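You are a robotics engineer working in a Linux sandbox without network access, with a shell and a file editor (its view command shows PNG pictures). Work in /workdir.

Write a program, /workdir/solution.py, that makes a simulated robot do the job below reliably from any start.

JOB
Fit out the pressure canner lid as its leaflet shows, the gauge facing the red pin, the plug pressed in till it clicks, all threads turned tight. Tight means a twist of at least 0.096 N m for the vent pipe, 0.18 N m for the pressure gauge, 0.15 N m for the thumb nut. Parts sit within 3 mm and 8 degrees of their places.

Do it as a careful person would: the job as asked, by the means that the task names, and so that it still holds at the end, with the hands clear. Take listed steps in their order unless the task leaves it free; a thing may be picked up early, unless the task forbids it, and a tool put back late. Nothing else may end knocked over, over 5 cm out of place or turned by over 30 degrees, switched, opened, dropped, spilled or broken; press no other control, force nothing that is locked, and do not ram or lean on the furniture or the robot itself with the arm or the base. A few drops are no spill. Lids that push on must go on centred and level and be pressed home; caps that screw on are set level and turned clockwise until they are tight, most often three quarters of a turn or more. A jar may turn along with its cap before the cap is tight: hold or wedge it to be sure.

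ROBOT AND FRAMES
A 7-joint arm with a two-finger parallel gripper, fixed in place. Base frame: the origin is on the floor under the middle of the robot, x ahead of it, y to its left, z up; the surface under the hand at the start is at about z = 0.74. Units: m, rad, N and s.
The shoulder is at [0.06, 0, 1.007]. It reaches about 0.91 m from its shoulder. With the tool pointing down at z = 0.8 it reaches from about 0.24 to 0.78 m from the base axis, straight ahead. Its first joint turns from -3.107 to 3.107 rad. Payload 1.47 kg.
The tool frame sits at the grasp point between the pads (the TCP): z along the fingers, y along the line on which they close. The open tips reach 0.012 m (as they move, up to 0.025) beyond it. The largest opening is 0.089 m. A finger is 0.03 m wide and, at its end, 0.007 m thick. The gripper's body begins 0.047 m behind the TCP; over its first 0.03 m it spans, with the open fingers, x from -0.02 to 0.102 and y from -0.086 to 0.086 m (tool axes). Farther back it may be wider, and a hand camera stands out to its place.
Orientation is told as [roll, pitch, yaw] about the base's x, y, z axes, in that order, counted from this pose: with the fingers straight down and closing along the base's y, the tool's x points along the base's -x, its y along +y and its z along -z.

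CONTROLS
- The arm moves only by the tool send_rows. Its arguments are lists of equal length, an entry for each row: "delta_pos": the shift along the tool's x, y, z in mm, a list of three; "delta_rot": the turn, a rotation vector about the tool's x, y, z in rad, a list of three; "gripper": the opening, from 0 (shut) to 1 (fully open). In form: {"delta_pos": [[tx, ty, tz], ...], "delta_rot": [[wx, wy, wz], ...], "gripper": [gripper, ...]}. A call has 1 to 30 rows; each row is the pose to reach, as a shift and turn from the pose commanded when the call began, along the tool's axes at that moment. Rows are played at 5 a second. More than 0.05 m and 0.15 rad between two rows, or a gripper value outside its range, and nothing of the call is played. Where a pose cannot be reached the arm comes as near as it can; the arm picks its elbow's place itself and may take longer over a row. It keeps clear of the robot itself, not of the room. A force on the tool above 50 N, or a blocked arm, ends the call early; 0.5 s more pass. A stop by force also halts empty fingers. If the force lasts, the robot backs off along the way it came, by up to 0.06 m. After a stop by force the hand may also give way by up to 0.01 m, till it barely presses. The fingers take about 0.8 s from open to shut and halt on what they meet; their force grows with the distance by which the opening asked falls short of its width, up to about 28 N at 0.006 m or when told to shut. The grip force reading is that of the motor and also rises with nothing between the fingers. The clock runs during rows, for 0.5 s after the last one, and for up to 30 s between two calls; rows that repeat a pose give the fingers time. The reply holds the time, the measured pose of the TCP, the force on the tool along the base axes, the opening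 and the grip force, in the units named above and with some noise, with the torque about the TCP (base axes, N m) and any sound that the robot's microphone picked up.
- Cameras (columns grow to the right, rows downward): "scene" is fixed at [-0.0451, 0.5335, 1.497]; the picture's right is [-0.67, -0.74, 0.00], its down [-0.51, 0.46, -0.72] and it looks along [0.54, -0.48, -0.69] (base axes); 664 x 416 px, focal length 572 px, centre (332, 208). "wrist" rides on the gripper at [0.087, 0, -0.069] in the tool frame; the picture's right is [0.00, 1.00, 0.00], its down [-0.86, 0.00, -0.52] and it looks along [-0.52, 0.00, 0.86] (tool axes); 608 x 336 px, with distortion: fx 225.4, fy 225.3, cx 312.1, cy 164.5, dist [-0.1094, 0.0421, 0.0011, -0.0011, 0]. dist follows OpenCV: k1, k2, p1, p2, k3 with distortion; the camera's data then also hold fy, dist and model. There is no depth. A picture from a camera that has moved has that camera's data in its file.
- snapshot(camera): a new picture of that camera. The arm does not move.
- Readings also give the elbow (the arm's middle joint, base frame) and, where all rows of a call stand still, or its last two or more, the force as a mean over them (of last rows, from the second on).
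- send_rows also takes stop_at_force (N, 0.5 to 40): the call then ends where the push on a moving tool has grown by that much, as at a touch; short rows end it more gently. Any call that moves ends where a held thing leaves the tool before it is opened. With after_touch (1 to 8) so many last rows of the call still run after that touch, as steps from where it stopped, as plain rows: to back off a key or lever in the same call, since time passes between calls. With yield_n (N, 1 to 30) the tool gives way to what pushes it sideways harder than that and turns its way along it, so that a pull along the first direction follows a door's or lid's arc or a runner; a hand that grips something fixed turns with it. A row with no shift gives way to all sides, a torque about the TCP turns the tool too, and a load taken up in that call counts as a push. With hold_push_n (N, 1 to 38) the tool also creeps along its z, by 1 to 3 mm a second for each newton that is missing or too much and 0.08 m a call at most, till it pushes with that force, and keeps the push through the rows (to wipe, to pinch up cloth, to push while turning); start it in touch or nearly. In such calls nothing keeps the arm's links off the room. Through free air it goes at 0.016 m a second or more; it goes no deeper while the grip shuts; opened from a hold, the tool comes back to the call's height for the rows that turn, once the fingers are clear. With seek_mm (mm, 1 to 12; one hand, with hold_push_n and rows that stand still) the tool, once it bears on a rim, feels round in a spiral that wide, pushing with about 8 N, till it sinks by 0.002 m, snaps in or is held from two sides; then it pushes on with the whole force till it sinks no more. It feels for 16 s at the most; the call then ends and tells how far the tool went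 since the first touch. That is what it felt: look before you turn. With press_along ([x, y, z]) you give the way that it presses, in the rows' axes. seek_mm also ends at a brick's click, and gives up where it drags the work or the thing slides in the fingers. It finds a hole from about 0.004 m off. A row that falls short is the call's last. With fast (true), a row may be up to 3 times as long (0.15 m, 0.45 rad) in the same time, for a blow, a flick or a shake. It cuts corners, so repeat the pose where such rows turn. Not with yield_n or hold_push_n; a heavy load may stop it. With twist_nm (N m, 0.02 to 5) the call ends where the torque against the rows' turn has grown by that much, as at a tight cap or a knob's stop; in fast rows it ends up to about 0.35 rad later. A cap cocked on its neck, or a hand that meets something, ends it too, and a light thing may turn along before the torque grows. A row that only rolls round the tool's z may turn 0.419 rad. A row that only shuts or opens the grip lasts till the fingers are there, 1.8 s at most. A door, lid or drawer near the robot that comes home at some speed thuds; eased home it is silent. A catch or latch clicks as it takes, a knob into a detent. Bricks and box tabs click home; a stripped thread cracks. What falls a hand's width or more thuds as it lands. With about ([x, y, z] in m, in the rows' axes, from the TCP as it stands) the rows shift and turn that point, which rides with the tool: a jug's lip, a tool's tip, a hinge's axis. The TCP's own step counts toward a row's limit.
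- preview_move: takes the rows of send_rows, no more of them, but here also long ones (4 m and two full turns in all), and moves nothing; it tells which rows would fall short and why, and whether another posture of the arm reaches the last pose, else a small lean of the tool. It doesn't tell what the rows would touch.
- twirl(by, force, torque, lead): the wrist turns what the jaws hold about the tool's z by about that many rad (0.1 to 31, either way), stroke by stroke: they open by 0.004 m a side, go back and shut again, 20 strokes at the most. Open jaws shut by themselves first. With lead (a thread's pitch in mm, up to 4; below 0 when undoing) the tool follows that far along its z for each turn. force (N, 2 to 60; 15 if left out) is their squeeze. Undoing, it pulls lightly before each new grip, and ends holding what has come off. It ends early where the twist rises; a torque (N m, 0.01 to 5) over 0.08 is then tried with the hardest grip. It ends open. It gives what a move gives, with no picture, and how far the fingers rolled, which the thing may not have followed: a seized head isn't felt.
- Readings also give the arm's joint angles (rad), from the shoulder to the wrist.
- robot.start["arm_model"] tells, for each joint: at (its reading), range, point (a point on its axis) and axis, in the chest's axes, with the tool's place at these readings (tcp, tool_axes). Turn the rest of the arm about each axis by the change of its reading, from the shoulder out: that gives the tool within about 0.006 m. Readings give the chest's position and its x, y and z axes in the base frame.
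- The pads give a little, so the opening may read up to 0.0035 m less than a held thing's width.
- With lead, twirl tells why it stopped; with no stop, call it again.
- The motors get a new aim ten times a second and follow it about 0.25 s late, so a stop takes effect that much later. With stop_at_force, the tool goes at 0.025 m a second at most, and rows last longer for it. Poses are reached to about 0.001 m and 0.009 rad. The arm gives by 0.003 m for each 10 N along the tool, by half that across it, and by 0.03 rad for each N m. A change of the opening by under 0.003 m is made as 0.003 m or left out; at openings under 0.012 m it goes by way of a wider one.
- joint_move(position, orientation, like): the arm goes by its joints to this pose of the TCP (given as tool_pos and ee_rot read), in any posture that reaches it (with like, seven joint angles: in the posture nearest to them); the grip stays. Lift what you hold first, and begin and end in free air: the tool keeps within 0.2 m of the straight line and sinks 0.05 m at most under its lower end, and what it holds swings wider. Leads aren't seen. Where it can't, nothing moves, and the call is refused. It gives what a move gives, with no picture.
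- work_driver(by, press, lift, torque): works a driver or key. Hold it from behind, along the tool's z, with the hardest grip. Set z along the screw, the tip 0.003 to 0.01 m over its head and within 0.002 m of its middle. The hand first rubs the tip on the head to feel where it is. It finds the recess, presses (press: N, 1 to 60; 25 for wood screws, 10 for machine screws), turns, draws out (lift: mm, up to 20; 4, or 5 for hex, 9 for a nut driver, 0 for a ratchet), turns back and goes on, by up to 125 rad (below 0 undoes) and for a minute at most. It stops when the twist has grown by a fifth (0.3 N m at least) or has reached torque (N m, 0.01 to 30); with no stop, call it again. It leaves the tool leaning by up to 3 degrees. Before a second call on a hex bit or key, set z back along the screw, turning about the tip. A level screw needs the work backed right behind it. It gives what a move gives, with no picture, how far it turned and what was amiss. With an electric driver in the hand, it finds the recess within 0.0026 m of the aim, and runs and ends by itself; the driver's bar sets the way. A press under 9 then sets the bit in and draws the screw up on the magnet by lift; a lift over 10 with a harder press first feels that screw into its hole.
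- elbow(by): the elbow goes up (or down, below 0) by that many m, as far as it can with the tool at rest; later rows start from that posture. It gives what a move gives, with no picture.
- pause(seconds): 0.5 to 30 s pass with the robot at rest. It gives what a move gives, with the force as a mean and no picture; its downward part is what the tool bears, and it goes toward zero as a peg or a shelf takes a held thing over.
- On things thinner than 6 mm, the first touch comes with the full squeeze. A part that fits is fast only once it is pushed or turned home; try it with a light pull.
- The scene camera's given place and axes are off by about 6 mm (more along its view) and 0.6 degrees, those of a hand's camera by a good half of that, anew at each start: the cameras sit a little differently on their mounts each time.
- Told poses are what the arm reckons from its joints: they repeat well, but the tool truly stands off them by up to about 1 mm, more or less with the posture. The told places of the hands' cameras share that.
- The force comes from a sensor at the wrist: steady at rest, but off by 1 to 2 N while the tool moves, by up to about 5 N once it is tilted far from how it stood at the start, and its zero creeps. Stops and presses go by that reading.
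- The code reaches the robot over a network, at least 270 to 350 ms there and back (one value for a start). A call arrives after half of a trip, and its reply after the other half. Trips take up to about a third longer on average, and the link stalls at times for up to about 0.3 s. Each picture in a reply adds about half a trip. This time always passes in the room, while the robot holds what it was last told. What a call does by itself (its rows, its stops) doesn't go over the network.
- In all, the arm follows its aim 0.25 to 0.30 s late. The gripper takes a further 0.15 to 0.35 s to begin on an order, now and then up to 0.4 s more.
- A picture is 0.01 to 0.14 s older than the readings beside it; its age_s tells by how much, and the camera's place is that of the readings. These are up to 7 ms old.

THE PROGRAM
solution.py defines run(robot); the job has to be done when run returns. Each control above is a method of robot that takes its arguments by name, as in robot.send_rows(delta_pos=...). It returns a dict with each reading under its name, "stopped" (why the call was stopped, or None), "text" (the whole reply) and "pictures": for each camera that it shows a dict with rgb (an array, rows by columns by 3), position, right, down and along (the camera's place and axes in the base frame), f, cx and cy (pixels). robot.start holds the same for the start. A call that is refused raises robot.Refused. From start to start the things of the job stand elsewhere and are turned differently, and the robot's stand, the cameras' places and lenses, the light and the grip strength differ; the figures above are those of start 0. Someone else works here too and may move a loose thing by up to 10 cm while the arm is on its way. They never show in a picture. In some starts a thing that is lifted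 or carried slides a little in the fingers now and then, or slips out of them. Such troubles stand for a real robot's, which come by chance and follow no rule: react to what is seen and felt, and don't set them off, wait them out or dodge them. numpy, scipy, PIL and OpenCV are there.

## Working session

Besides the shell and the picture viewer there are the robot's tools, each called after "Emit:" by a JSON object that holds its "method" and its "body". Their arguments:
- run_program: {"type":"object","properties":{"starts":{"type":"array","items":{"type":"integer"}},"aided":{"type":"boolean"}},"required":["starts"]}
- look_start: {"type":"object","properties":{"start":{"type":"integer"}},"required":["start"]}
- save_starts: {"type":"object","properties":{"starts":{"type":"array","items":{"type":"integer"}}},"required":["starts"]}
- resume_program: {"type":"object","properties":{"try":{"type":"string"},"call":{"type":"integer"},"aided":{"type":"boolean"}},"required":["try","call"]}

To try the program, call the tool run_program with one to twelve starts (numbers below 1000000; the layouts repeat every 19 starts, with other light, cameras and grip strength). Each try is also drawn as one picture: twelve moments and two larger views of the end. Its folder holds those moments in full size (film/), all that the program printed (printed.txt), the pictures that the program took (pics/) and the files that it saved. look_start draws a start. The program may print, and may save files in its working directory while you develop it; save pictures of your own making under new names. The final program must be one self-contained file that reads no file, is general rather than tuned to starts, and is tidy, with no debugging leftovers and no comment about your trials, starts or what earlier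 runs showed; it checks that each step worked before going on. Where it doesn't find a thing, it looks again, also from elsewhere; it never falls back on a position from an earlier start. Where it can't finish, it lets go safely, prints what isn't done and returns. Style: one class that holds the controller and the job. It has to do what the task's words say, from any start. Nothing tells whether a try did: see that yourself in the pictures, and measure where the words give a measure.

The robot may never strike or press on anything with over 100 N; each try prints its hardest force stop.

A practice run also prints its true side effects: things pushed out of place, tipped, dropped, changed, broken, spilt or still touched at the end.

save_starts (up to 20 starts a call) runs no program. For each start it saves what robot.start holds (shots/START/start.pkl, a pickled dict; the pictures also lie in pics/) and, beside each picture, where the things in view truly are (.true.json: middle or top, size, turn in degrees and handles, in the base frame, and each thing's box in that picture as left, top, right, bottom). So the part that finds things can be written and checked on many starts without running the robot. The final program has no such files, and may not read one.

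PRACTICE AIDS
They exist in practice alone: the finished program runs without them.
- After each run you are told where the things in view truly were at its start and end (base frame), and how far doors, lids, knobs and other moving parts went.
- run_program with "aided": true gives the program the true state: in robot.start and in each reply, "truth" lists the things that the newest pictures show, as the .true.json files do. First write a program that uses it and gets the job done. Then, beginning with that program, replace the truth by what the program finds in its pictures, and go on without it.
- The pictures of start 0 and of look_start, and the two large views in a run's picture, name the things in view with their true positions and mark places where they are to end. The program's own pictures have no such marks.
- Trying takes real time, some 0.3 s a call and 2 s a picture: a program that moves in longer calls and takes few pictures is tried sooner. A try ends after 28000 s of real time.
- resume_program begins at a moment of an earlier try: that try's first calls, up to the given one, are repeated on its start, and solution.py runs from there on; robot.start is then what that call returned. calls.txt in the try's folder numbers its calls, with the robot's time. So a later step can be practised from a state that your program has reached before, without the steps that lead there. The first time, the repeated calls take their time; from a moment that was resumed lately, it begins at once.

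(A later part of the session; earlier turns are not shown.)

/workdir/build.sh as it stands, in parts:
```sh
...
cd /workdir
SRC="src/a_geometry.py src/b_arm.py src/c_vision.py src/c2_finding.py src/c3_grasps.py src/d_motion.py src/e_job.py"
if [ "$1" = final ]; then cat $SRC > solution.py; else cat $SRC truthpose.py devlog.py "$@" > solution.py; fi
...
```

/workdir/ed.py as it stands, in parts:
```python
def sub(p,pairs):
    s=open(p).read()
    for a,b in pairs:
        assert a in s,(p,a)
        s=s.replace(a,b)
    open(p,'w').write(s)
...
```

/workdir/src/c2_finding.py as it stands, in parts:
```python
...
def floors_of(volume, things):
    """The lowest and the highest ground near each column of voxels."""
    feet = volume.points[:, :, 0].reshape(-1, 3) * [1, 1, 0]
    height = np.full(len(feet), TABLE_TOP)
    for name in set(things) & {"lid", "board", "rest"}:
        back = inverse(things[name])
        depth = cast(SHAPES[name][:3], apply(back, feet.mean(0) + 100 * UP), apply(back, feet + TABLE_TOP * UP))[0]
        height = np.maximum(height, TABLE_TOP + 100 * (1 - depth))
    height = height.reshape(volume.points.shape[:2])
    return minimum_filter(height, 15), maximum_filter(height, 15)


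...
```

```bash
cd /workdir && sed -n 290,540p src/e_job.py
```

```text
            if self.feel_in(name, min(seat.yaws or [own_yaw], key=lambda yaw: abs(wrap(yaw - own_yaw)))):
                return
            self.rise(0.009)
        raise Setback(f"the {name} doesn't go into its place")

    def plan_parking(self, name, pose, limit=np.inf, barred=(), tilts=None):
        """The best way to take a part at a pose and set it down on the table, if that costs less than the limit.

        A lying part is laid across the arm's reach, since the hand can lean both ways there.
        """
        kind, spots, best = kind_of(name), self.parking_spots(name, pose[:3, 3]), None
        for tilt, side, drop in itertools.product(tilts or PARKING[kind], (1, -1), (0, 3.5)):
            penalty = PARKING[kind][tilt] + 0.4 * drop
            if penalty >= limit or tilt == 0 and (side < 0 or drop):
                continue
            attitude = turn(y=np.radians(side * tilt))
            yaws = np.radians([90, -90, 70, -70, 110, -110]) if tilt > 50 else YAWS[::2]
            targets = [laid(kind, attitude, spot + drop * MM * UP, bearing(spot) + yaw) for spot in spots for yaw in yaws]
            targets = [target for target in targets if not any(alike(target, other, 0.025, 0.75, [2]) for other in barred)]
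            plan = targets and self.plan(name, pose, targets)
            if plan and plan.cost + penalty < limit:
                best, limit = plan, plan.cost + penalty
        return best

    def plan_onward(self, name, pose):
        """The best way to take a part to its seat; but a lying gauge is first stood up, so that its face can be seen."""
        if name == "gauge" and pose[2, 2] < 0.9:
            return self.plan_parking(name, pose, tilts=[0])
        seat = SEATS[name]
        return self.plan(name, pose, [self.seat_pose(name, seat.lowest, yaw) for yaw in seat.yaws or YAWS])

    def plan_move(self, name):
        """The next move of a part: onward, or to a place on the table that it goes on from far more easily."""
        self.stances = self.stance_finder(name)
        direct, detours = self.plan_onward(name, self.poses[name]), []
        while len(detours) < 5:
            barred = self.parked + [detour.end for detour in detours]
            detour = self.plan_parking(name, self.poses[name], direct.cost - 4.5 if direct else np.inf, barred)
            if not detour:
                break
            onward = self.plan_onward(name, detour.end)
            if onward and (not direct or onward.cost < direct.cost - 1.5):
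                return detour
            detours.append(detour)
        if not direct and not detours:
            self.parked = []
            raise Setback(f"there is no way to take the {name}")
        return direct or detours[0]

    def bring(self, name):
        """Takes a part to its seat, by way of the table where it has to be taken anew."""
        seat = SEATS[name]
        for _ in range(6):
            if not self.is_seated(name):
                self.sight(name)
            plan = self.plan_move(name)
            self.pick(name, plan)
            if self.on_seat(name, plan.end).off > MM:
                self.set_down(plan.place)
                self.parked = [*self.parked[-2:], plan.end]
                continue
            self.insert(name, plan.place)
            place = self.on_seat(name, self.tool @ self.held.pose)
            self.let_go()
            self.poses[name] = self.seat_pose(name, seat.lowest if seat.lead else max(place.height, seat.home), place.yaw)
            return
        raise Setback(f"the {name} doesn't come to lie well")

    # ------------------------------------------------------------ fastening

    def inspect(self, name):
        """Looks how high a part stands on its seat; where it isn't seen there, it is taken to have fallen off."""
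        kind, seat, views = kind_of(name), SEATS[name], []
        if kind in PROBED:
            return self.probe(name)
        for slant in (0.55, 0.8):
            views += self.look_around(apply(self.poses[name], MIDDLES[kind]), 0.15, 2, name, slant)
            self.follow_lid(views)
            yaw = self.on_seat(name, self.poses[name]).yaw
            fits = [fit(views, kind, self.seat_pose(name, height, yaw), LEVEL, things=self.things(name))
                    for height in np.arange(seat.home, seat.entry + 3 * MM, 5 * MM)]
            pose, match = max(fits, key=lambda option: option[1])
            if match > 0.16 and self.on_seat(name, pose).off < 2.5 * MM:
                self.poses[name] = pose
                return
        self.lose(name, self.poses[name])

    def probe(self, name):
        """Feels how high a part stands on its seat; where nothing is felt there, it is taken to have fallen off."""
        seat, opening, yaw = SEATS[name], PROBED[kind_of(name)], self.on_seat(name, self.poses[name]).yaw
        self.poses[name] = self.seat_pose(name, seat.entry, yaw)
        tool = self.take_from_above(name, SKINS[kind_of(name)][:, 2].max(), opening, opening, YAWS)
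        height = seat.home - 4 * MM + self.lower(shift(z=seat.home - 4 * MM - seat.entry) @ tool, force=3)
        self.rise(seat.entry - height + 0.015)
        self.poses[name] = self.seat_pose(name, height, yaw)
        if height < seat.home - 1.5 * MM:
            self.lose(name, self.poses[name])

    def is_home(self, name):
        return self.is_seated(name) and self.on_seat(name, self.poses[name]).height < SEATS[name].home + 2.2 * MM

    def take_from_above(self, name, tip_height, width, opening, azimuths):
        """Sets the fingers over a seat with their tips this high on the part, and the wrist free to turn clockwise."""
        axis = self.seat_pose(name, 0)[:3, 3] * [1, 1, 0]
        point = axis + (self.poses[name][2, 3] + tip_height + tip_depth(width)) * UP
        stances = [SimpleNamespace(tool=tool, joints=joints) for tool in (tool_pose(point, azimuth) for azimuth in azimuths)
                   for joints in postures(self.arm, tool)]
        stance = min(stances, key=lambda stance: abs(stance.joints[6] + np.pi / 2))
        self.grip(opening)
        self.go_above(stance, SKINS[kind_of(name)][:, 2].max() - tip_height + 0.015)
        self.follow_lid([self.picture()])
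        return shift(*self.seat_pose(name, 0)[:3, 3] * [1, 1, 0] - axis) @ stance.tool

    def screw_in(self, name):
        """Twirls the nut or the vent pipe until it proves tight twice over; fingers that slip on it ask for less to spare."""
        seat, (width, low, _, _), proofs = SEATS[name], HOLDS[name][0], 0
        tool = self.take_from_above(name, (low + 2.5) * MM, width * MM, (width + 8) * MM, YAWS)
        lowest = tool[2, 3] - (self.on_seat(name, self.poses[name]).height - seat.home)
        if self.lower(tool) > 2 * MM:
            raise Setback(f"something is in the way of the {name}")
        for spare in [1.6] * 6 + [1.25] * 5:
            self.note(self.robot.twirl(by=8, force=20, torque=spare * seat.tight, lead=seat.lead))
            proofs = proofs + 1 if "rose to the torque" in (self.reading["stopped"] or "") else 0
            if proofs > (1 if self.reading["fingers rolled"] < 1 else 2):
                return self.rise(0.035)
            if "hold nothing" in (self.reading["stopped"] or ""):
                break
            self.glide(tool_pose([*tool[:2, 3], max(self.tool[2, 3], lowest)], bearing(self.tool[:3, 0])), rest=1)
        raise Setback(f"the {name} doesn't get tight")

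    def press_home(self, forces):
        """Presses straight down, harder and harder until there is a click, and eases off again."""
        down, idle = (-self.tool[2, :3]).tolist(), np.array(self.reading["wrist_force"])
        for force in (*forces, 1):
            if not self.clicked or force == 1:
                relief = GIVE * (self.reading["wrist_force"] - idle) * [1, 1, 0]
                self.glide(shift(*relief) @ self.tool, rest=8, hold_push_n=force, press_along=down)

    def press_plug(self):
        """Presses the plug home with the shut fingertips."""
        tool = self.take_from_above("plug", 0.021, 0, 0, YAWS)
        self.lower(shift(z=-0.004) @ tool)
        self.press_home(PUSHES)
        self.rise(0.03)
        if not self.clicked:
            raise Setback("the plug hasn't clicked")

    def wind_gauge(self, angle, twist):
        """Turns the gauge clockwise by the angle, half a turn at a time, unless the twist stops it; tells whether it did stop."""
        seat, yaw, way = SEATS["gauge"], bearing(self.poses["gauge"][:3, 0]), np.sign(angle)
        tool = self.take_from_above("gauge", 0.038, 0.02, 0.074, [yaw + np.pi / 2, yaw - np.pi / 2])
        if self.lower(tool) > 2 * MM:
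            raise Setback("something is in the way of the gauge")
        hold = inverse(tool) @ self.poses["gauge"]
        while True:
            if self.grip(0) < 0.016:
                self.lose("gauge", self.poses["gauge"])
                raise Setback("the fingers missed the gauge")
            stroke, azimuth = way * min(2.8 - way * self.joints[6], np.pi, abs(angle)), bearing(self.tool[:3, 0])
            goals = [tool_pose(tool[:3, 3] - part / (2 * np.pi) * seat.lead * MM * UP, azimuth - part) for part in np.linspace(0, stroke, 4)[1:]]
            stopped = not all(self.glide(goal, turn_step=0.04, twist_nm=twist) for goal in goals)
            self.poses["gauge"], angle, tool = self.tool @ hold, angle - stroke, goals[-1]
            if stopped or abs(angle) < 0.01:
                self.grip(0.034)
                self.rise(0.045)
                return stopped
            self.grip(0.074)
            for back in (np.pi / 2, np.pi):
                self.glide(tool @ turn(z=-way * back), turn_step=0.3, rest=1)
            hold = turn(z=np.pi) @ hold

    def screw_on_gauge(self):
        """Screws the gauge on. It gets tight after whole turns, so one that twice proves to face wrongly is started anew."""
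        seat = SEATS["gauge"]
        turns = round((seat.lowest - seat.home) / (seat.lead * MM))
        for attempt in range(5):
            if not self.wind_gauge(2 * np.pi * (turns + 1), 1.5 * seat.tight):
                raise Setback("the gauge doesn't get tight")
            yaw = bearing(self.poses["gauge"][:3, 0])
            self.follow_lid(self.look_around(apply(self.poses["lid"], [0, 0, 0.04]), 0.22))
            self.poses["gauge"] = self.seat_pose("gauge", seat.home, yaw - bearing(self.poses["lid"][:3, 0]))
            self.read_dial()
            if abs(wrap(self.on_seat("gauge", self.poses["gauge"]).yaw - np.pi)) < 0.1:
                return self.probe("gauge")
            if attempt % 2:
                self.wind_gauge(-2 * np.pi * turns - 0.2, 0.6)
                self.bring("gauge")
        raise Setback("the gauge doesn't come to face the pin")

    # ------------------------------------------------------------ the job

    def put_away(self):
        """Sets the held part down as it lay before: at a clear place, or else right below the hand."""
        name, grasp, origin = self.held.name, self.held.grasp, self.held.origin.tool
        stances, part = self.stance_finder(name), origin @ inverse(grasp.tool)
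        options = [stance for spot, yaw in itertools.product(self.parking_spots(name, origin[:3, 3]), YAWS[::2])
                   for stance in stances(grasp, laid(kind_of(name), part, spot, yaw))]
        for stance in sorted(options, key=lambda stance: stance.cost + 0.1 * np.abs(stance.joints - self.joints).max())[:4]:
            with contextlib.suppress(Setback):
                self.set_down(stance)
            if not self.held:
                return
        self.lower(shift(z=TABLE_TOP - self.tool[2, 3]) @ self.tool)
        self.let_go()

    def recover(self):
        """Gets the hand empty and into free air."""
        with contextlib.suppress(Setback):
            if self.held:
                self.rise(0.03)
                return self.put_away()
        self.grip(max(self.reading["grip_width"] + 7 * MM, self.opening, 14 * MM))
        self.rise(0.03)

    def install(self, name):
        """Brings a part, fastens it, and makes sure that it sits where it should."""
        fasten = {"nut": lambda: self.screw_in(name), "vent pipe": lambda: self.screw_in(name),
                  "plug": self.press_plug, "gauge": self.screw_on_gauge}.get(name)
        fastenings, self.parked = 0, []
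        for attempt in range(10):
            try:
                if attempt and self.is_seated(name):
                    self.inspect(name)
                if not self.is_home(name) and (not self.is_seated(name) or not fasten or fastenings > 1):
                    fastenings = 0
                    self.bring(name)
                if fasten and not (name == "plug" and self.clicked):
                    fastenings += 1
                    fasten()
                if name in self.poses and not (kind_of(name) in PROBED and self.is_home(name)):
                    self.inspect(name)
                if self.is_home(name):
                    return
            except Setback as setback:
                print(f"Trying again: {setback}.")
                self.recover()
        raise Setback(f"the {name} couldn't be fitted")

    def run(self):
        try:
            self.survey()
            for name in SEATS:
                self.install(name)
                self.done.append(name)
        except Setback as setback:
            print(f"Stopped, as {setback}. Not done: {', '.join(name for name in SEATS if name not in self.done)}.")
        self.rise(0.05)


def run(robot):
    CannerFitter(robot).run()
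```

```bash
cd /workdir && cat devlog.py truthpose.py ed.py sm.py lg.sh mkres.py; cat dry2.py
```

```text
import pickle, time, builtins
_LOG=open('log.txt','a')
def print(*a):
    builtins.print(*a,file=_LOG,flush=True)
    if str(a[0]).startswith('Stopped'): builtins.print(*a)
def _fmt(a): return ' '.join('%.1f'%x for x in np.ravel(a))
class Spy:
    def __init__(s,r): s.r=r; s.start=r.start; s.Refused=r.Refused; s.calls=0; s.last=None
    def __getattr__(s,k):
        f=getattr(s.r,k)
        def g(**kw):
            s.calls+=1
            try: x=f(**kw)
            except s.Refused as e: print(f'   [{s.calls}] REFUSED',k,str(e)[:150]); raise
            s.last=x
            if x.get('stopped') and 'stop_at_force' not in kw or x.get('heard') or k=='twirl' or 'hold_push_n' in kw:
                print(f'   [{s.calls}] t={x["time"]:.0f}',k,'z %.1f'%(x['tool_pos'][2]*1000-740),'w %.1f'%(x['grip_width']*1000),'F',_fmt(x['wrist_force']),'M',x['moment'],'|',(x.get('stopped') or '')[:60],'|',x.get('heard') or '',x.get('fingers rolled') or '')
            return x
        return g
class Dev(CannerFitter):
    n=0; tag=''; T={}; bias=np.zeros(3)
    def log(s,*a): print(f'[{s.robot.calls} t={s.reading["time"]:.0f} p{s.n}]',*a)
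    def picture(s):
        if s.n>300 or s.tag.startswith('sight') and getattr(s,'lost',0)>4: raise SystemError('too many pictures')
        v=super().picture(); r=s.robot.last; s.T={}
        for t in r.get('truth',[]):
            if t['name'] in NAMES: s.T.setdefault(NAMES[t['name']],[]).append(true_pose(t))
        pickle.dump(dict(pic=dict(r['pictures']['wrist']),truth=r.get('truth',[]),tool=s.tool,width=s.reading['grip_width'],joints=s.joints,poses=dict(s.poses),mount=s.mount,tint=s.tint,table=s.table,held=s.held and (s.held.name,s.held.pose),call=s.robot.calls,done=list(s.done),clutter=s.clutter),open(f'v_{s.n:03d}_{s.tag}.pkl','wb')); s.n+=1
        s.known=getattr(s,'known',{}); s.known.update(s.T)
        return v
    def err(s,name,pose=None,T=None):
        k=kind_of(name); pose=s.poses.get(name) if pose is None else pose; T=T or s.T
        if pose is None: return 'UNKNOWN'
        q=inverse(s.poses['lid'])@pose; out='at '+_fmt(apply(q,MIDDLES[k])/MM)+' tilt %.0f'%np.degrees(np.arccos(np.clip(pose[2,2],-1,1)))
        if k not in T: return out
        r=min(T[k],key=lambda r:np.linalg.norm(r[:3,3]-pose[:3,3])); e=(apply(pose,MIDDLES[k])-apply(r,MIDDLES[k]))/MM; a=abs(np.degrees(np.arccos(np.clip(pose[2,2],-1,1))-np.arccos(np.clip(r[2,2],-1,1))))
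        return out+f' err {_fmt(e)} {a:.0f}deg'+(' ******' if np.linalg.norm(e)>3.5 or a>10 and k not in('ring','washer') else '')
    def survey(s):
        s.tag='survey'; t0=time.time(); super().survey()
        s.log('survey %.0fs'%(time.time()-t0),'mount',_fmt(s.mount[:3,3]/MM),'clutter',len(s.clutter))
        for n in ['lid','leaflet']+FINDING_ORDER:
            e=s.err(n,T=s.known)
            if '**' in e or 'UNK' in e: print('    ',n,e)
    def search(s,name,views,middle,radius):
        r=super().search(name,views,middle,radius); s.lost=0 if r else getattr(s,'lost',0)+1; s.log('search',name,radius,len(views),'match %.2f'%LAST['locate'],s.err(name) if r else 'NOT FOUND'); return r
    def plan(s,name,pose,targets):
        t0=time.time(); p=super().plan(name,pose,targets)
        if not p: return p
        tl=lambda T:np.degrees(np.arctan2(T[2,0],-T[2,2]))
        s.log('plan',name,'%.0f>%.0f'%tuple(np.degrees(np.arccos(np.clip([pose[2,2],targets[0][2,2]],-1,1)))),'%.1fs'%(time.time()-t0),p and f'cost {p.cost:.2f} way {p.grasp.way} at {_fmt(apply(inverse(p.grasp.tool),p.grasp.centre)/MM-[0,0,tip_depth(p.grasp.width)/MM])} pick {tl(p.pick.tool):.0f} c{p.pick.cost:.2f} place {tl(p.place.tool):.0f} c{p.place.cost:.2f} q {_fmt(p.place.joints)}'); return p
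    def pick(s,name,plan,*a):
        s.tag='pick_'+name.replace(' ','_'); super().pick(name,plan,*a); s.log('picked',name,'width %.1f'%(s.held.width/MM),'match %.2f'%LAST['fit'])
    def check_hold(s,view):
        b=s.held.pose; super().check_hold(view); k=kind_of(s.held.name)
        s.log('hold',s.held.name,'shift',_fmt((apply(s.held.pose,MIDDLES[k])-apply(b,MIDDLES[k]))/MM),s.err(s.held.name,s.tool@s.held.pose))
    def aim(s,part):
        c=s.robot.calls; super().aim(part); s.aimed='aim %d: %.2f'%(s.robot.calls-c-1,np.linalg.norm((s.tool@s.held.pose-part)[:2,3])/MM)
    def engages(s):
        c=s.robot.calls; r=super().engages(); s.log('   engages',r,s.robot.calls-c-1,'F',_fmt(s.reading['wrist_force'])); return r
    def probe(s,name):
        s.tag='probe'; super().probe(name); s.log('probe',name,'%.1f'%((s.on_seat(name,s.poses[name]).height-SEATS[name].home)/MM) if name in s.poses else 'ABSENT')
    def wind_gauge(s,*a):
        s.tag='wind_gauge'; r=super().wind_gauge(*a); s.log('wound',a,r,'yaw %.1f'%np.degrees(s.on_seat('gauge',s.poses['gauge']).yaw)); return r
    def install(s,name):
        super().install(name); s.log('DONE',name,s.err(name) if kind_of(name) not in ('ring','washer') else '','yaw %.1f'%np.degrees(s.on_seat(name,s.poses[name]).yaw),name=='gauge' and 'true yaw %.0f'%np.degrees(bearing((inverse(s.known['lid'][0])@s.known['gauge'][0])[:3,0])) or '' if s.T else '')
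    def follow_lid(s,views):
        b=s.poses['lid']; super().follow_lid(views); m=LAST['fit']; d=inverse(b)@s.poses['lid']
        if np.linalg.norm(d[:3,3])>0.7*MM or m<0.3 or abs(bearing(d[:3,0]))>0.01: s.log('   lid',len(views),'match %.2f'%m,_fmt(d[:3,3]/MM),'%.2f'%np.degrees(bearing(d[:3,0])))
        return m
    def lower(s,goal,**kw):
        r=super().lower(goal,**kw)
        if s.held: s.log('   lowered: part at',_fmt((inverse(s.poses['lid'])@s.tool@s.held.pose)[:3,3]/MM),'F',_fmt(s.reading['wrist_force']),s.__dict__.pop('aimed',''))
        elif r>0.7*MM: s.log('   lowered short by %.1f'%(r/MM))
        return r
    def insert(s,name,*a): s.tag='hover_'+name.replace(' ','_'); return super().insert(name,*a)
    def sight(s,name): s.tag='sight_'+name.replace(' ','_'); return super().sight(name)
    def inspect(s,name):
        s.tag='inspect_'+name.replace(' ','_'); n=s.n; super().inspect(name)
        if name not in s.poses: return s.log('inspect',name,'ABSENT')
        if kind_of(name) not in PROBED: s.log('inspect',name,s.n-n,'%.1f'%((s.on_seat(name,s.poses[name]).height-SEATS[name].home)/MM),'best %.2f'%max(LAST['fits'][-int((SEATS[name].entry+3*MM-SEATS[name].home)/0.005+1):]),s.err(name))
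_print_on=print_on
def print_on(*a):
    r=_print_on(*a); print('   print %.4f'%r); return r
LAST={'fits':[]}
_locate,_fit=locate,fit
def locate(*a,**k):
    r=_locate(*a,**k); LAST['locate']=r[1]; return r
def fit(*a,**k):
    r=_fit(*a,**k); LAST['fit']=r[1]
    if a[1]!='lid': LAST['fits']=LAST['fits'][-30:]+[r[1]]
    return r
def run(robot):
    try: Dev(Spy(robot)).run()
    except SystemError as e: print('Stopped',e)
NAMES={'lid handle':'handle','lock pin':'pin','regulator weight':'regulator','weight ring':'ring','gauge washer':'washer','thumb nut':'nut','safety plug':'plug','vent pipe':'vent pipe','pressure gauge':'gauge','fittings board':'board','pressure canner lid':'lid','washer rest':'rest','canner lid leaflet':'leaflet'}
def true_pose(t):
    k=NAMES[t['name']]; c=t['centre']; yaw=np.radians(t['yaw']); tilt=np.radians(t['tilt'])
    if k=='leaflet': return shift(c[0],c[1],0.74)@turn(z=yaw+np.pi/2)@shift(x=-0.072)
    h={'handle':32,'pin':22,'regulator':40,'ring':9,'washer':3,'nut':13,'plug':19,'vent pipe':42,'gauge':69,'board':27,'lid':72,'rest':15}[k]*MM
    P=shift(*c)@turn(z=yaw)@turn(x=tilt)@turn(z={'vent pipe':np.pi/6,'handle':np.pi/2,'lid':np.pi/2,'board':np.pi/2,'gauge':-np.pi/2,'rest':np.pi/2}.get(k,0))@shift(z=-h/2)
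    if t['tilt'] in (0,180) and abs(t['foot_top_z'][0]-0.74)<1e-4: P[2,3]=0.74+(h if t['tilt'] else 0)
    return P
def true_poses(truth,P):
    for t in truth:
        if t['name'] not in NAMES: continue
        k=NAMES[t['name']]; p=true_pose(t)
        if k=='ring':
            near=[n for n in ('first ring','second ring') if n in P and np.linalg.norm(P[n][:3,3]-p[:3,3])<0.005]
            free=[n for n in ('first ring','second ring') if n not in P]
            if not near+free: continue
            k=(near+free)[0]
        P[k]=p
    return P
def sub(p,pairs):
    s=open(p).read()
    for a,b in pairs:
        assert a in s,(p,a)
        s=s.replace(a,b)
    open(p,'w').write(s)
def block(p,a,b,new):
    s=open(p).read(); i=s.index(a); j=s.index(b,i) if b else len(s); open(p,'w').write(s[:i]+new+s[j:])
import sys,glob,re
for d in sorted(sum([glob.glob(f'runs/{a}*') for a in sys.argv[1:]],[])):
    L=open(d+'/log.txt').read().split('\n'); print('==',d[5:],L[-2][:110] if L[-2].startswith('Stopped') else 'END '+L[-2][:22])
    last=None; n=0
    for i,l in enumerate(L):
        if ('Trying' in l or '*****' in l and l[0]=='[' or 'thud' in l or 'crack' in l or 'NOT FOUND' in l) and n<9:
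            l=l.replace('deg','').replace('Trying again:','TRY')[:120]
            if l!=last: print('  ',i+1,l); n+=1
            last=l
    taps={}
    for l in L:
        m=re.search(r'picked ([a-z ]+) width',l)
        if m: cur=m.group(1)[:7]; taps.setdefault(cur,[]).append(0)
        if 'lowered: part' in l: taps[cur][-1]+=1
    print('   taps',' '.join(f'{k}{v}'.replace(' ','') for k,v in taps.items() if v!=[1]))
#!/bin/bash
# lg.sh RUN FROM_PATTERN N
awk -v p="$2" '$0~p{f=1} f' runs/$1/log.txt | grep -v 'None$' | grep -v 'twirl.*| *|' | head -${3:-40} | sed 's/ q .*//; s/deg//' | cut -c1-150
"""mkres.py RUN N exp.py : solution.py = dev build + state of picture N + exp.py (defines go(F)); resume at the call printed."""
import sys,base64,pickle,glob,subprocess,numpy as np
run,n,exp=sys.argv[1],int(sys.argv[2]),sys.argv[3]
v=pickle.load(open(glob.glob(f'runs/{run}/v_{n:03d}_*.pkl')[0],'rb'))
st=pickle.load(open('shots/0/start.pkl','rb'))
L=lambda a:np.asarray(a).tolist()
S=dict(poses={k:L(p) for k,p in v['poses'].items()},mount=L(v['mount']),tint=L(v['tint']),table=L(v['table']),clutter=L(np.round(v['clutter'],4)),held=v['held'] and (v['held'][0],L(v['held'][1])),done=v['done'],start={k:st[k] for k in('arm_model','chest position','chest axes')})
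open('tmp/res.py','w').write(f'S={S!r}\n'+'''
def run(robot):
    spy=Spy(robot); spy.start={**S['start'],**robot.start}; F=Dev(spy)
    F.poses={k:np.array(p) for k,p in S['poses'].items()}; F.mount=np.array(S['mount']); F.tint=np.array(S['tint'],np.float32); F.table=np.array(S['table'],np.float32); F.clutter=np.array(S['clutter']).reshape(-1,3); F.done=S['done']
    w=F.reading['grip_width']; F.opening=w
    if S['held']:
        name,pose=S['held'][0],np.array(S['held'][1]); F.opening=0
        g=min(grasps_of(kind_of(name)),key=lambda g:np.abs(inverse(g.tool)-pose)[:3].dot([1,1,1,100]).sum()+100*abs(g.width-w))
        F.held=SimpleNamespace(name=name,pose=pose,width=w,grasp=g,origin=SimpleNamespace(tool=F.tool,joints=F.joints))
    try: go(F)
    except (SystemError,Setback) as e: print('Stopped',e)
'''+open(exp).read())
subprocess.run(['./build.sh','tmp/res.py']); print('resume at call',v['call']-1)
"""Random places and attitudes for one part, earlier parts seated."""
from dry import *
RUNS=[d.split('/')[1] for d in sorted(glob.glob('runs/03[012]_start*'))]
REST={'handle':[(0,0),(180,0),(90,0),(35,90)],'nut':[(0,0),(180,0),(90,0)],'plug':[(0,0),(180,0),(55,0),(90,0)],'pin':[(0,0),(180,0),(70,0),(90,0)],'vent pipe':[(90,0),(107,0),(63,0)],
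 'regulator':[(0,0),(104,0)],'ring':[(0,0)],'washer':[(0,0)],'gauge':[(90,0),(90,180),(0,0)]}
def case(seed,where):
    r=np.random.default_rng(seed); run=RUNS[r.integers(len(RUNS))]; D=make(run); quiet(D); names=list(SEATS); i=r.integers(len(names)); name=names[i]; k=kind_of(name)
    for n in names[:i]: D.poses[n]=D.seat_pose(n,SEATS[n].home)
    if name not in D.poses: return
    lid=D.poses['lid']; old=D.poses[name]
    for _ in range(3000):
        if where=='moved':
            a=old.copy(); a[:3,3]=0
            if apply(old,SKINS[k])[:,2].min()>TABLE_TOP+0.004 and k=='washer': a=np.eye(4)
            ang=r.uniform(0,7); spot=apply(old,MIDDLES[k])+r.uniform(0.03,0.1)*np.array([np.cos(ang),np.sin(ang),0]); spot[2]=TABLE_TOP
            t=np.degrees(np.arccos(np.clip(a[2,2],-1,1))); t,ro=min(REST[k],key=lambda x:abs(x[0]-t))
        else:
            t,ro=REST[k][r.integers(len(REST[k]))]
            spot=apply(lid,[r.uniform(-0.21,0.17),r.uniform(-0.27,0.3),0]) if where=='table' else apply(lid,[r.uniform(-0.09,0.09),r.uniform(-0.09,0.09),0])
            spot[2]=TABLE_TOP+(0.034 if where=='lid' else 0)
        p=laid(k,turn(y=np.radians(t))@turn(z=np.radians(ro)),spot,r.uniform(0,7)); pts=apply(p,SKINS[k])
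        if where=='lid' and np.linalg.norm((spot-lid[:3,3])[:2])>0.085: continue
        if gap_to(pts+0.0015*UP,D.things(name))>0.0005 and inset(D.table,spot)>0.012 and apply(inverse(D.poses['leaflet']),spot)[0]<(0 if abs(apply(inverse(lid),spot)[1])<0.21 else 0.1) and (not len(D.clutter) or np.linalg.norm(D.clutter[:,:2]-spot[:2],axis=1).min()>RADII[k]): break
    else: return
    D.poses[name]=D.true[name]=p; D.picks=[]
    t=tool_pose(apply(lid,[-0.05,0,0.2]),bearing(lid[:3,3])); D.put(t,postures(D.arm,t)[0])
    return D,name,f'{seed} {run[-3:]} {where} {name} at {np.round(apply(inverse(lid),spot)[:2]/MM)} tilt {np.degrees(np.arccos(p[2,2])):.0f}'
if __name__=='__main__':
    for seed in range(int(sys.argv[2]),int(sys.argv[3])):
        c=case(seed,sys.argv[1])
        if not c: continue
        D,name,text=c; t0=time.time(); ok=go(D,[name])
        print('ok  ' if ok else 'FAIL',text,'%.0fs'%(time.time()-t0),list(dict.fromkeys(D.notes))[:4],[float(c) for n,c in D.picks],flush=True)
```

```bash
cd /workdir; cat ph.py; cat dry.py
```

```text
from tools import *
import time,sys,os
exec(''.join(open(f'src/{f}.py').read() for f in ('a_geometry','b_arm','c_vision','c2_finding','c3_grasps','d_motion','e_job')))
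exec(open('truthpose.py').read())
np.set_printoptions(suppress=True,linewidth=200,precision=3)
def vfile(run,n): return glob.glob(f'runs/{run}/v_{n:03d}_*.pkl')[0]
def state(run,n,start=None):
    v=pk(vfile(run,n)); s=int(run.split('start')[1]) if start is None else start
    st=[d for d in glob.glob('shots/*') if int(d.split('/')[1])%19==s%19][0]
    F=CannerFitter(SimpleNamespace(start=pk(st+'/start.pkl')))
    F.poses=v['poses']; F.clutter=v['clutter']; F.table=v['table']; F.mount=v['mount']; F.tint=v['tint']; F.v=v
    return F
def view_of(run,n):
    v=pk(vfile(run,n)); w=read_view(v['pic'],v['tint'],v['mount'],finger_solids(v['tool'],v['width'])); w.raw=v; return w
def tl(T): return np.degrees(np.arctan2(T[2,0],-T[2,2]))
def say(p): return p and f'cost {p.cost:.2f} way {p.grasp.way} at {np.round(apply(inverse(p.grasp.tool),p.grasp.centre)/MM-[0,0,tip_depth(p.grasp.width)/MM],1)} pick {tl(p.pick.tool):.0f} c{p.pick.cost:.2f} place {tl(p.place.tool):.0f} c{p.place.cost:.2f} q {np.round(p.place.joints,1)}'
def show(view,items,c,half=0.03,n=330,gain=1.2,creases=False):
    c=np.array(c,float); eye=view.camera[:3,3]; a=unit(c-eye); r=unit(np.cross(a,UP)); d=np.cross(a,r); D=np.linalg.norm(c-eye)
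    g=(np.arange(n)-(n-1)/2)/n*2*half
    im=cv2.remap(np.ascontiguousarray(view.raw['pic']['rgb'][...,::-1]),project(view,c+g[None,:,None]*r+g[:,None,None]*d)[0],None,cv2.INTER_CUBIC)
    im=(255*(im/255.)**(1/gain)).astype(np.uint8)
    for kind,pose in items:
        P,A,b,h=outline(SHAPES[kind],pose,eye,half/14); Q=P[(b!=h)|creases]-eye; Q=Q*D/(Q@a)[:,None]
        for x,y in zip(Q@r/2/half*n+(n-1)/2,Q@d/2/half*n+(n-1)/2): cv2.circle(im,(int(x*16),int(y*16)),14,(255,0,255),-1,cv2.LINE_AA,4)
    return im
"""Kinematic dry run: the job's planning without physics or pictures."""
from ph import *
import random
class Dry(CannerFitter):
    quiet=True
    def setup(s,F):
        s.arm=F.arm; s.poses=dict(F.poses); s.clutter=F.clutter; s.table=F.table; s.notes=[]; s.worst=(1,''); s.true=dict(F.poses); s.tag=''; s.nmoves=0
        s.put(F.v['tool'],F.v['joints'],FULL_OPENING)
    def put(s,tool,joints,w=None):
        s.reading=dict(s.reading,tool_pos=tool[:3,3],ee_rot=Rotation.from_matrix(tool[:3,:3]*[-1,1,-1]).as_euler('xyz'),stopped=None,wrist_force=[0,0,0]); s.reading['joint angles']=joints
        if w is not None: s.reading['grip_width']=w
    def follow(s,poses,**g):
        j=s.joints
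        for p in poses:
            k=solve(s.arm,p,j,spare=-0.6)
            if k is None: s.notes.append('ik:'+s.tag); break
            j=k
        s.put(poses[-1],j); return True
    def swing(s,goal,joints): s.put(goal,joints); s.nmoves+=1; return True
    def grip(s,o):
        s.opening=min(o,FULL_OPENING); s.reading['grip_width']=s.opening if o else getattr(s,'gw',0); return s.reading['grip_width']
    def picture(s): return SimpleNamespace(camera=s.tool@shift(*CAMERA_AT))
    def sight(s,name):
        s.tag='sight '+name; s.poses[name]=s.poses.get(name,s.true[name])
        v=s.look_around(apply(s.poses[name],MIDDLES[kind_of(name)]),0.15,3,name)
        if len(v)<3: s.notes.append(f'{name}: {len(v)} views')
        if name=='gauge' and s.poses[name][2,2]>0.9:
            g=s.poses[name]; v=[view for side in (1,-1) for view in s.look(apply(g,DIAL[:3,3]),0.16,0.9,(),'gauge',side*g[:3,0])]
    def pick(s,name,plan):
        s.tag='pick '+name; g=plan.grasp; s.gw=g.width; s.grip(g.opening); s.go_above(plan.pick,0.035); s.glide(plan.pick.tool); s.grip(0)
        s.picks=getattr(s,'picks',[])+[(name,round(plan.cost,1))]
        s.held=SimpleNamespace(name=name,pose=inverse(g.tool),width=g.width,grasp=g,origin=plan.pick); del s.poses[name]; s.rise(0.03)
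    def lower(s,goal,**k): s.glide(goal); return 0
    def set_down(s,stance):
        s.go_above(stance,0.03); s.glide(stance.tool); name=s.held.name; s.let_go(); p=s.poses[name]; k=kind_of(name)
        tilt=np.degrees(np.arccos(np.clip(p[2,2],-1,1))); t={'plug':55 if tilt>30 else 0,'pin':70 if tilt>50 else 0,'regulator':104 if tilt>60 else 0}.get(k,0 if tilt<50 else 90)
        a=p.copy(); a[:3,3]=0
        if tilt>1: a=turn(*unit(np.cross(UP,p[:3,2]))*np.radians(t-tilt))@a
        s.poses[name]=laid(k,a,np.r_[apply(p,MIDDLES[k])[:2],TABLE_TOP],0)
    def insert(s,name,stance):
        s.tag='insert '+name; seat=SEATS[name]; s.go_above(stance,seat.entry+0.014-seat.lowest); s.glide(stance.tool); s.clicked=True
    def follow_lid(s,v): pass
    def inspect(s,name):
        s.tag='inspect '+name
        if kind_of(name) in PROBED: s.take_from_above(name,SKINS[kind_of(name)][:,2].max(),0.014,0.014,YAWS)
        elif len(s.look_around(apply(s.poses[name],MIDDLES[kind_of(name)]),0.15,2,name))<2: s.notes.append('few views '+name)
        s.poses[name]=s.seat_pose(name,SEATS[name].home,s.on_seat(name,s.poses[name]).yaw)
    def screw_in(s,name):
        w,low,_,_=HOLDS[name][0]; s.glide(s.take_from_above(name,(low+2.5)*MM,w*MM,(w+8)*MM,YAWS)); s.rise(0.035)
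    def screw_on_gauge(s):
        yaw=bearing(s.poses['gauge'][:3,0]); s.glide(s.take_from_above('gauge',0.038,0.02,0.074,[yaw+np.pi/2,yaw-np.pi/2])); s.rise(0.045)
    def recover(s):
        if s.notes[-1].startswith('there is no way'): raise Setback('stuck')
        s.notes.append('setback:'+s.tag); super().recover()
def first_state(run):
    n=min(int(f.split('/v_')[1][:3]) for f in glob.glob(f'runs/{run}/v_*_sight_handle.pkl')); return state(run,n)
def make(run):
    F=first_state(run); D=Dry(F.robot); D.setup(F); return D
import builtins
def go(D,names=SEATS):
    global print
    print=lambda *a:D.notes.append(a[0].replace('Trying again: ',''))
    try:
        for n in names: D.install(n)
        ok=True
    except Setback as e: ok=False; D.notes.append(str(e))
    print=builtins.print; return ok
import ph
def quiet(D):
    ph.print=lambda *a:D.notes.append(a[0].replace('Trying again: ',''))
if __name__=='__main__':
    for run in sys.argv[1:]:
        t0=time.time(); D=make(run); quiet(D); ok=go(D)
        print(run,ok,'%.0fs'%(time.time()-t0),'missing',[n for n in SEATS if n not in D.true],D.notes[:8],' '.join(f'{n[:5]}{c}' for n,c in D.picks),flush=True)
```

```bash
cd /workdir && cat > tmp/ed47.py <<'E'
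from ed import *
sub('src/c2_finding.py',[('{"lid", "board", "rest"}','{"lid", "board", "rest", "handle"}')])
E
PYTHONPATH=. python3 tmp/ed47.py && ./build.sh && cp -r src tmp/src_034; df -h . | tail -1; du -sh runs
```

```text
 1668 10787 92232 solution.py
/dev/vda        252G  6.7G   75G   9% /
5.3G	runs
```

Emit:
{"method": "run_program", "body": {"starts": [138,139,140,141,142], "aided": false}}

```text
start 138: the program ran to its end; ended at 1480 s after 567 calls; force stops 0; side effects: none; picture: runs/034_start138/film.png
truly, at the start (base frame, m): lid handle middle [0.323, 0.565, 0.756], turned 43.0 degrees; lock pin middle [0.673, 0.345, 0.751], turned 18.0 degrees; regulator weight middle [0.191, 0.52, 0.76], turned 152.0 degrees; weight ring middle [0.102, 0.485, 0.744], turned -26.0 degrees; weight ring middle [0.285, 0.632, 0.744], turned 34.0 degrees; gauge washer middle [0.154, 0.425, 0.756], turned -65.0 degrees; thumb nut middle [0.149, 0.559, 0.746], turned 75.0 degrees; safety plug middle [0.478, 0.298, 0.749], turned 125.0 degrees; vent pipe middle [0.629, 0.269, 0.75], turned 74.0 degrees; pressure gauge middle [0.583, 0.315, 0.792], turned -45.0 degrees; fittings board middle [0.527, 0.258, 0.753], turned -45.0 degrees; pressure canner lid middle [0.371, 0.385, 0.776], turned -45.0 degrees
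truly, at the end (base frame, m): lid handle middle [0.368, 0.383, 0.79], turned -46.0 degrees; lock pin middle [0.317, 0.336, 0.786], turned 95.0 degrees; regulator weight middle [0.386, 0.31, 0.82], turned 111.0 degrees; weight ring middle [0.386, 0.31, 0.82], turned -83.0 degrees; weight ring middle [0.385, 0.31, 0.811], turned 34.0 degrees; gauge washer middle [0.415, 0.429, 0.787], turned -119.0 degrees; thumb nut middle [0.368, 0.384, 0.812], turned -113.0 degrees; safety plug middle [0.294, 0.405, 0.787], turned 28.0 degrees; pressure gauge middle [0.415, 0.429, 0.823], turned -45.0 degrees; canner lid leaflet middle [0.54, 0.554, 0.883], turned -45.0 degrees; pressure canner lid middle [0.368, 0.384, 0.776], turned -46.0 degrees; fittings board middle [0.527, 0.258, 0.753], turned -45.0 degrees; washer rest middle [0.154, 0.425, 0.747], turned -65.0 degrees; short rail middle [0.16, 0.641, 0.762], turned -45.0 degrees; short rail middle [0.225, 0.706, 0.762], turned -45.0 degrees; long rail middle [0.064, 0.544, 0.762], turned -45.0 degrees

start 139: the program ran to its end; ended at 1525 s after 610 calls; force stops 0; side effects: none; picture: runs/034_start139/film.png
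truly, at the start (base frame, m): lid handle middle [0.597, 0.345, 0.756], turned -10.0 degrees; lock pin middle [0.313, -0.039, 0.751], turned -79.0 degrees; regulator weight middle [0.472, 0.261, 0.76], turned 3.0 degrees; weight ring middle [0.534, 0.253, 0.744], turned -172.0 degrees; weight ring middle [0.486, 0.333, 0.744], turned -85.0 degrees; gauge washer middle [0.373, 0.273, 0.756], turned -62.0 degrees; thumb nut middle [0.336, 0.345, 0.746], turned 48.0 degrees; safety plug middle [0.604, -0.128, 0.749], turned -32.0 degrees; vent pipe middle [0.487, -0.081, 0.75], turned -103.0 degrees; pressure gauge middle [0.311, -0.115, 0.76], turned -133.0 degrees; pressure canner lid middle [0.485, 0.06, 0.776], turned -90.0 degrees; canner lid leaflet middle [0.724, 0.06, 0.883], turned -90.0 degrees; fittings board middle [0.449, -0.131, 0.753], turned -83.0 degrees; washer rest middle [0.373, 0.273, 0.747], turned -62.0 degrees
truly, at the end (base frame, m): lid handle middle [0.489, 0.059, 0.79], turned -89.0 degrees; lock pin middle [0.419, 0.058, 0.786], turned -47.0 degrees; regulator weight middle [0.452, -0.008, 0.82], turned -40.0 degrees; weight ring middle [0.452, -0.007, 0.82], turned 158.0 degrees; weight ring middle [0.451, -0.008, 0.811], turned -79.0 degrees; thumb nut middle [0.489, 0.059, 0.812], turned -130.0 degrees; safety plug middle [0.45, 0.125, 0.787], turned 29.0 degrees; vent pipe middle [0.451, -0.007, 0.801], turned -133.0 degrees; pressure gauge middle [0.555, 0.06, 0.823], turned -88.0 degrees; canner lid leaflet middle [0.724, 0.06, 0.883], turned -90.0 degrees; pressure canner lid middle [0.489, 0.059, 0.776], turned -90.0 degrees; fittings board middle [0.449, -0.131, 0.753], turned -83.0 degrees; washer rest middle [0.373, 0.273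, 0.747], turned -62.0 degrees; short rail middle [0.517, 0.39, 0.762], turned -90.0 degrees; short rail middle [0.608, 0.39, 0.762], turned -90.0 degrees; long rail middle [0.38, 0.39, 0.762], turned -90.0 degrees

start 140: the program ran to its end; ended at 1492 s after 566 calls; force stops 0; side effects: none; picture: runs/034_start140/film.png
truly, at the start (base frame, m): lid handle middle [0.272, 0.694, 0.756], turned 48.0 degrees; lock pin middle [0.462, 0.323, 0.751], turned 108.0 degrees; regulator weight middle [0.114, 0.573, 0.76], turned -6.0 degrees; weight ring middle [0.139, 0.468, 0.744], turned 80.0 degrees; weight ring middle [0.218, 0.61, 0.744], turned 83.0 degrees; gauge washer middle [0.185, 0.532, 0.756], turned -50.0 degrees; thumb nut middle [0.198, 0.686, 0.746], turned 177.0 degrees; safety plug middle [0.586, 0.316, 0.749], turned -56.0 degrees; vent pipe middle [0.396, 0.219, 0.75], turned -33.0 degrees; pressure gauge middle [0.627, 0.337, 0.75], turned 179.0 degrees; long rail middle [0.064, 0.615, 0.762], turned -45.0 degrees; long rail middle [0.032, 0.647, 0.762], turned -45.0 degrees; washer rest middle [0.185, 0.532, 0.747], turned -50.0 degrees; short rail middle [0.16, 0.712, 0.762], turned -45.0 degrees; long rail middle [0.16, 0.776, 0.762], turned -45.0 degrees; towel holder middle [-0.025, 0.824, 0.749], turned -45.0 degrees
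truly, at the end (base frame, m): lid handle middle [0.372, 0.458, 0.79], turned -45.0 degrees; lock pin middle [0.322, 0.409, 0.786], turned 122.0 degrees; regulator weight middle [0.391, 0.384, 0.82], turned -18.0 degrees; weight ring middle [0.391, 0.384, 0.811], turned 81.0 degrees; weight ring middle [0.39, 0.384, 0.82], turned 53.0 degrees; thumb nut middle [0.372, 0.458, 0.812], turned -52.0 degrees; safety plug middle [0.298, 0.477, 0.787], turned -26.0 degrees; pressure gauge middle [0.418, 0.504, 0.823], turned -44.0 degrees; canner lid leaflet middle [0.54, 0.625, 0.883], turned -45.0 degrees; pressure canner lid middle [0.372, 0.458, 0.776], turned -45.0 degrees; fittings board middle [0.527, 0.329, 0.753], turned -45.0 degrees; washer rest middle [0.185, 0.532, 0.747], turned -50.0 degrees; short rail middle [0.16, 0.712, 0.762], turned -45.0 degrees; short rail middle [0.225, 0.776, 0.762], turned -45.0 degrees; long rail middle [0.064, 0.615, 0.762], turned -45.0 degrees; long rail middle [0.16, 0.776, 0.762], turned -45.0 degrees

start 141: the program ran to its end; ended at 1407 s after 555 calls; force stops 0; side effects: none; picture: runs/034_start141/film.png
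truly, at the start (base frame, m): lid handle middle [0.319, 0.591, 0.756], turned -63.0 degrees; lock pin middle [0.624, 0.346, 0.751], turned -172.0 degrees; regulator weight middle [0.149, 0.438, 0.76], turned 87.0 degrees; weight ring middle [0.222, 0.531, 0.744], turned 138.0 degrees; weight ring middle [0.408, 0.596, 0.744], turned -171.0 degrees; gauge washer middle [0.228, 0.414, 0.756], turned -46.0 degrees; thumb nut middle [0.302, 0.53, 0.746], turned 166.0 degrees; safety plug middle [0.368, 0.199, 0.749], turned 0.0 degrees; vent pipe middle [0.553, 0.13, 0.75], turned 112.0 degrees; pressure gauge middle [0.539, 0.193, 0.768], turned -20.0 degrees; long rail middle [0.103, 0.576, 0.762], turned -45.0 degrees; long rail middle [0.134, 0.544, 0.762], turned -45.0 degrees; washer rest middle [0.228, 0.414, 0.747], turned -46.0 degrees; towel holder middle [0.046, 0.753, 0.749], turned -45.0 degrees; short rail middle [0.231, 0.641, 0.762], turned -45.0 degrees
truly, at the end (base frame, m): lid handle middle [0.44, 0.383, 0.79], turned -45.0 degrees; lock pin middle [0.391, 0.333, 0.786], turned 161.0 degrees; regulator weight middle [0.461, 0.31, 0.82], turned 13.0 degrees; weight ring middle [0.461, 0.31, 0.82], turned 109.0 degrees; weight ring middle [0.461, 0.31, 0.811], turned 159.0 degrees; gauge washer middle [0.487, 0.43, 0.787], turned -105.0 degrees; thumb nut middle [0.44, 0.383, 0.812], turned -48.0 degrees; safety plug middle [0.366, 0.402, 0.787], turned 30.0 degrees; vent pipe middle [0.46, 0.31, 0.801], turned -133.0 degrees; pressure gauge middle [0.486, 0.43, 0.823], turned -44.0 degrees; canner lid leaflet middle [0.611, 0.554, 0.883], turned -45.0 degrees; pressure canner lid middle [0.44, 0.383, 0.776], turned -45.0 degrees; fittings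 board middle [0.613, 0.237, 0.753], turned -48.0 degrees; washer rest middle [0.228, 0.414, 0.747], turned -46.0 degrees; short rail middle [0.231, 0.641, 0.762], turned -45.0 degrees; short rail middle [0.296, 0.706, 0.762], turned -45.0 degrees

start 142: the program ran to its end; ended at 1411 s after 549 calls; force stops 0; side effects: none; picture: runs/034_start142/film.png
truly, at the start (base frame, m): lid handle middle [0.201, 0.697, 0.756], turned -145.0 degrees; lock pin middle [0.39, 0.25, 0.751], turned -153.0 degrees; regulator weight middle [0.274, 0.771, 0.76], turned 151.0 degrees; weight ring middle [0.214, 0.632, 0.744], turned -37.0 degrees; weight ring middle [0.277, 0.652, 0.744], turned -54.0 degrees; gauge washer middle [0.08, 0.447, 0.756], turned -52.0 degrees; thumb nut middle [0.116, 0.607, 0.746], turned -47.0 degrees; safety plug middle [0.287, 0.209, 0.749], turned 33.0 degrees; vent pipe middle [0.255, 0.273, 0.75], turned 138.0 degrees; pressure gauge middle [0.438, 0.233, 0.768], turned 105.0 degrees; washer rest middle [0.08, 0.447, 0.747], turned -52.0 degrees; long rail middle [0.028, 0.58, 0.762], turned -45.0 degrees; long rail middle [-0.004, 0.612, 0.762], turned -45.0 degrees; short rail middle [0.125, 0.677, 0.762], turned -45.0 degrees; long rail middle [0.125, 0.74, 0.762], turned -45.0 degrees; towel holder middle [-0.06, 0.788, 0.749], turned -45.0 degrees
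truly, at the end (base frame, m): lid handle middle [0.337, 0.421, 0.79], turned 135.0 degrees; lock pin middle [0.288, 0.371, 0.786], turned -121.0 degrees; regulator weight middle [0.358, 0.348, 0.82], turned 77.0 degrees; weight ring middle [0.358, 0.348, 0.82], turned -66.0 degrees; weight ring middle [0.358, 0.347, 0.811], turned -69.0 degrees; thumb nut middle [0.337, 0.421, 0.812], turned 128.0 degrees; safety plug middle [0.264, 0.441, 0.787], turned 32.0 degrees; pressure gauge middle [0.384, 0.468, 0.823], turned -44.0 degrees; canner lid leaflet middle [0.504, 0.59, 0.883], turned -45.0 degrees; pressure canner lid middle [0.337, 0.421, 0.776], turned -45.0 degrees; fittings board middle [0.505, 0.282, 0.753], turned -44.0 degrees; washer rest middle [0.08, 0.447, 0.747], turned -52.0 degrees; short rail middle [0.125, 0.677, 0.762], turned -45.0 degrees; short rail middle [0.189, 0.741, 0.762], turned -45.0 degrees; long rail middle [0.028, 0.58, 0.762], turned -45.0 degrees; long rail middle [0.125, 0.74, 0.762], turned -45.0 degrees
```

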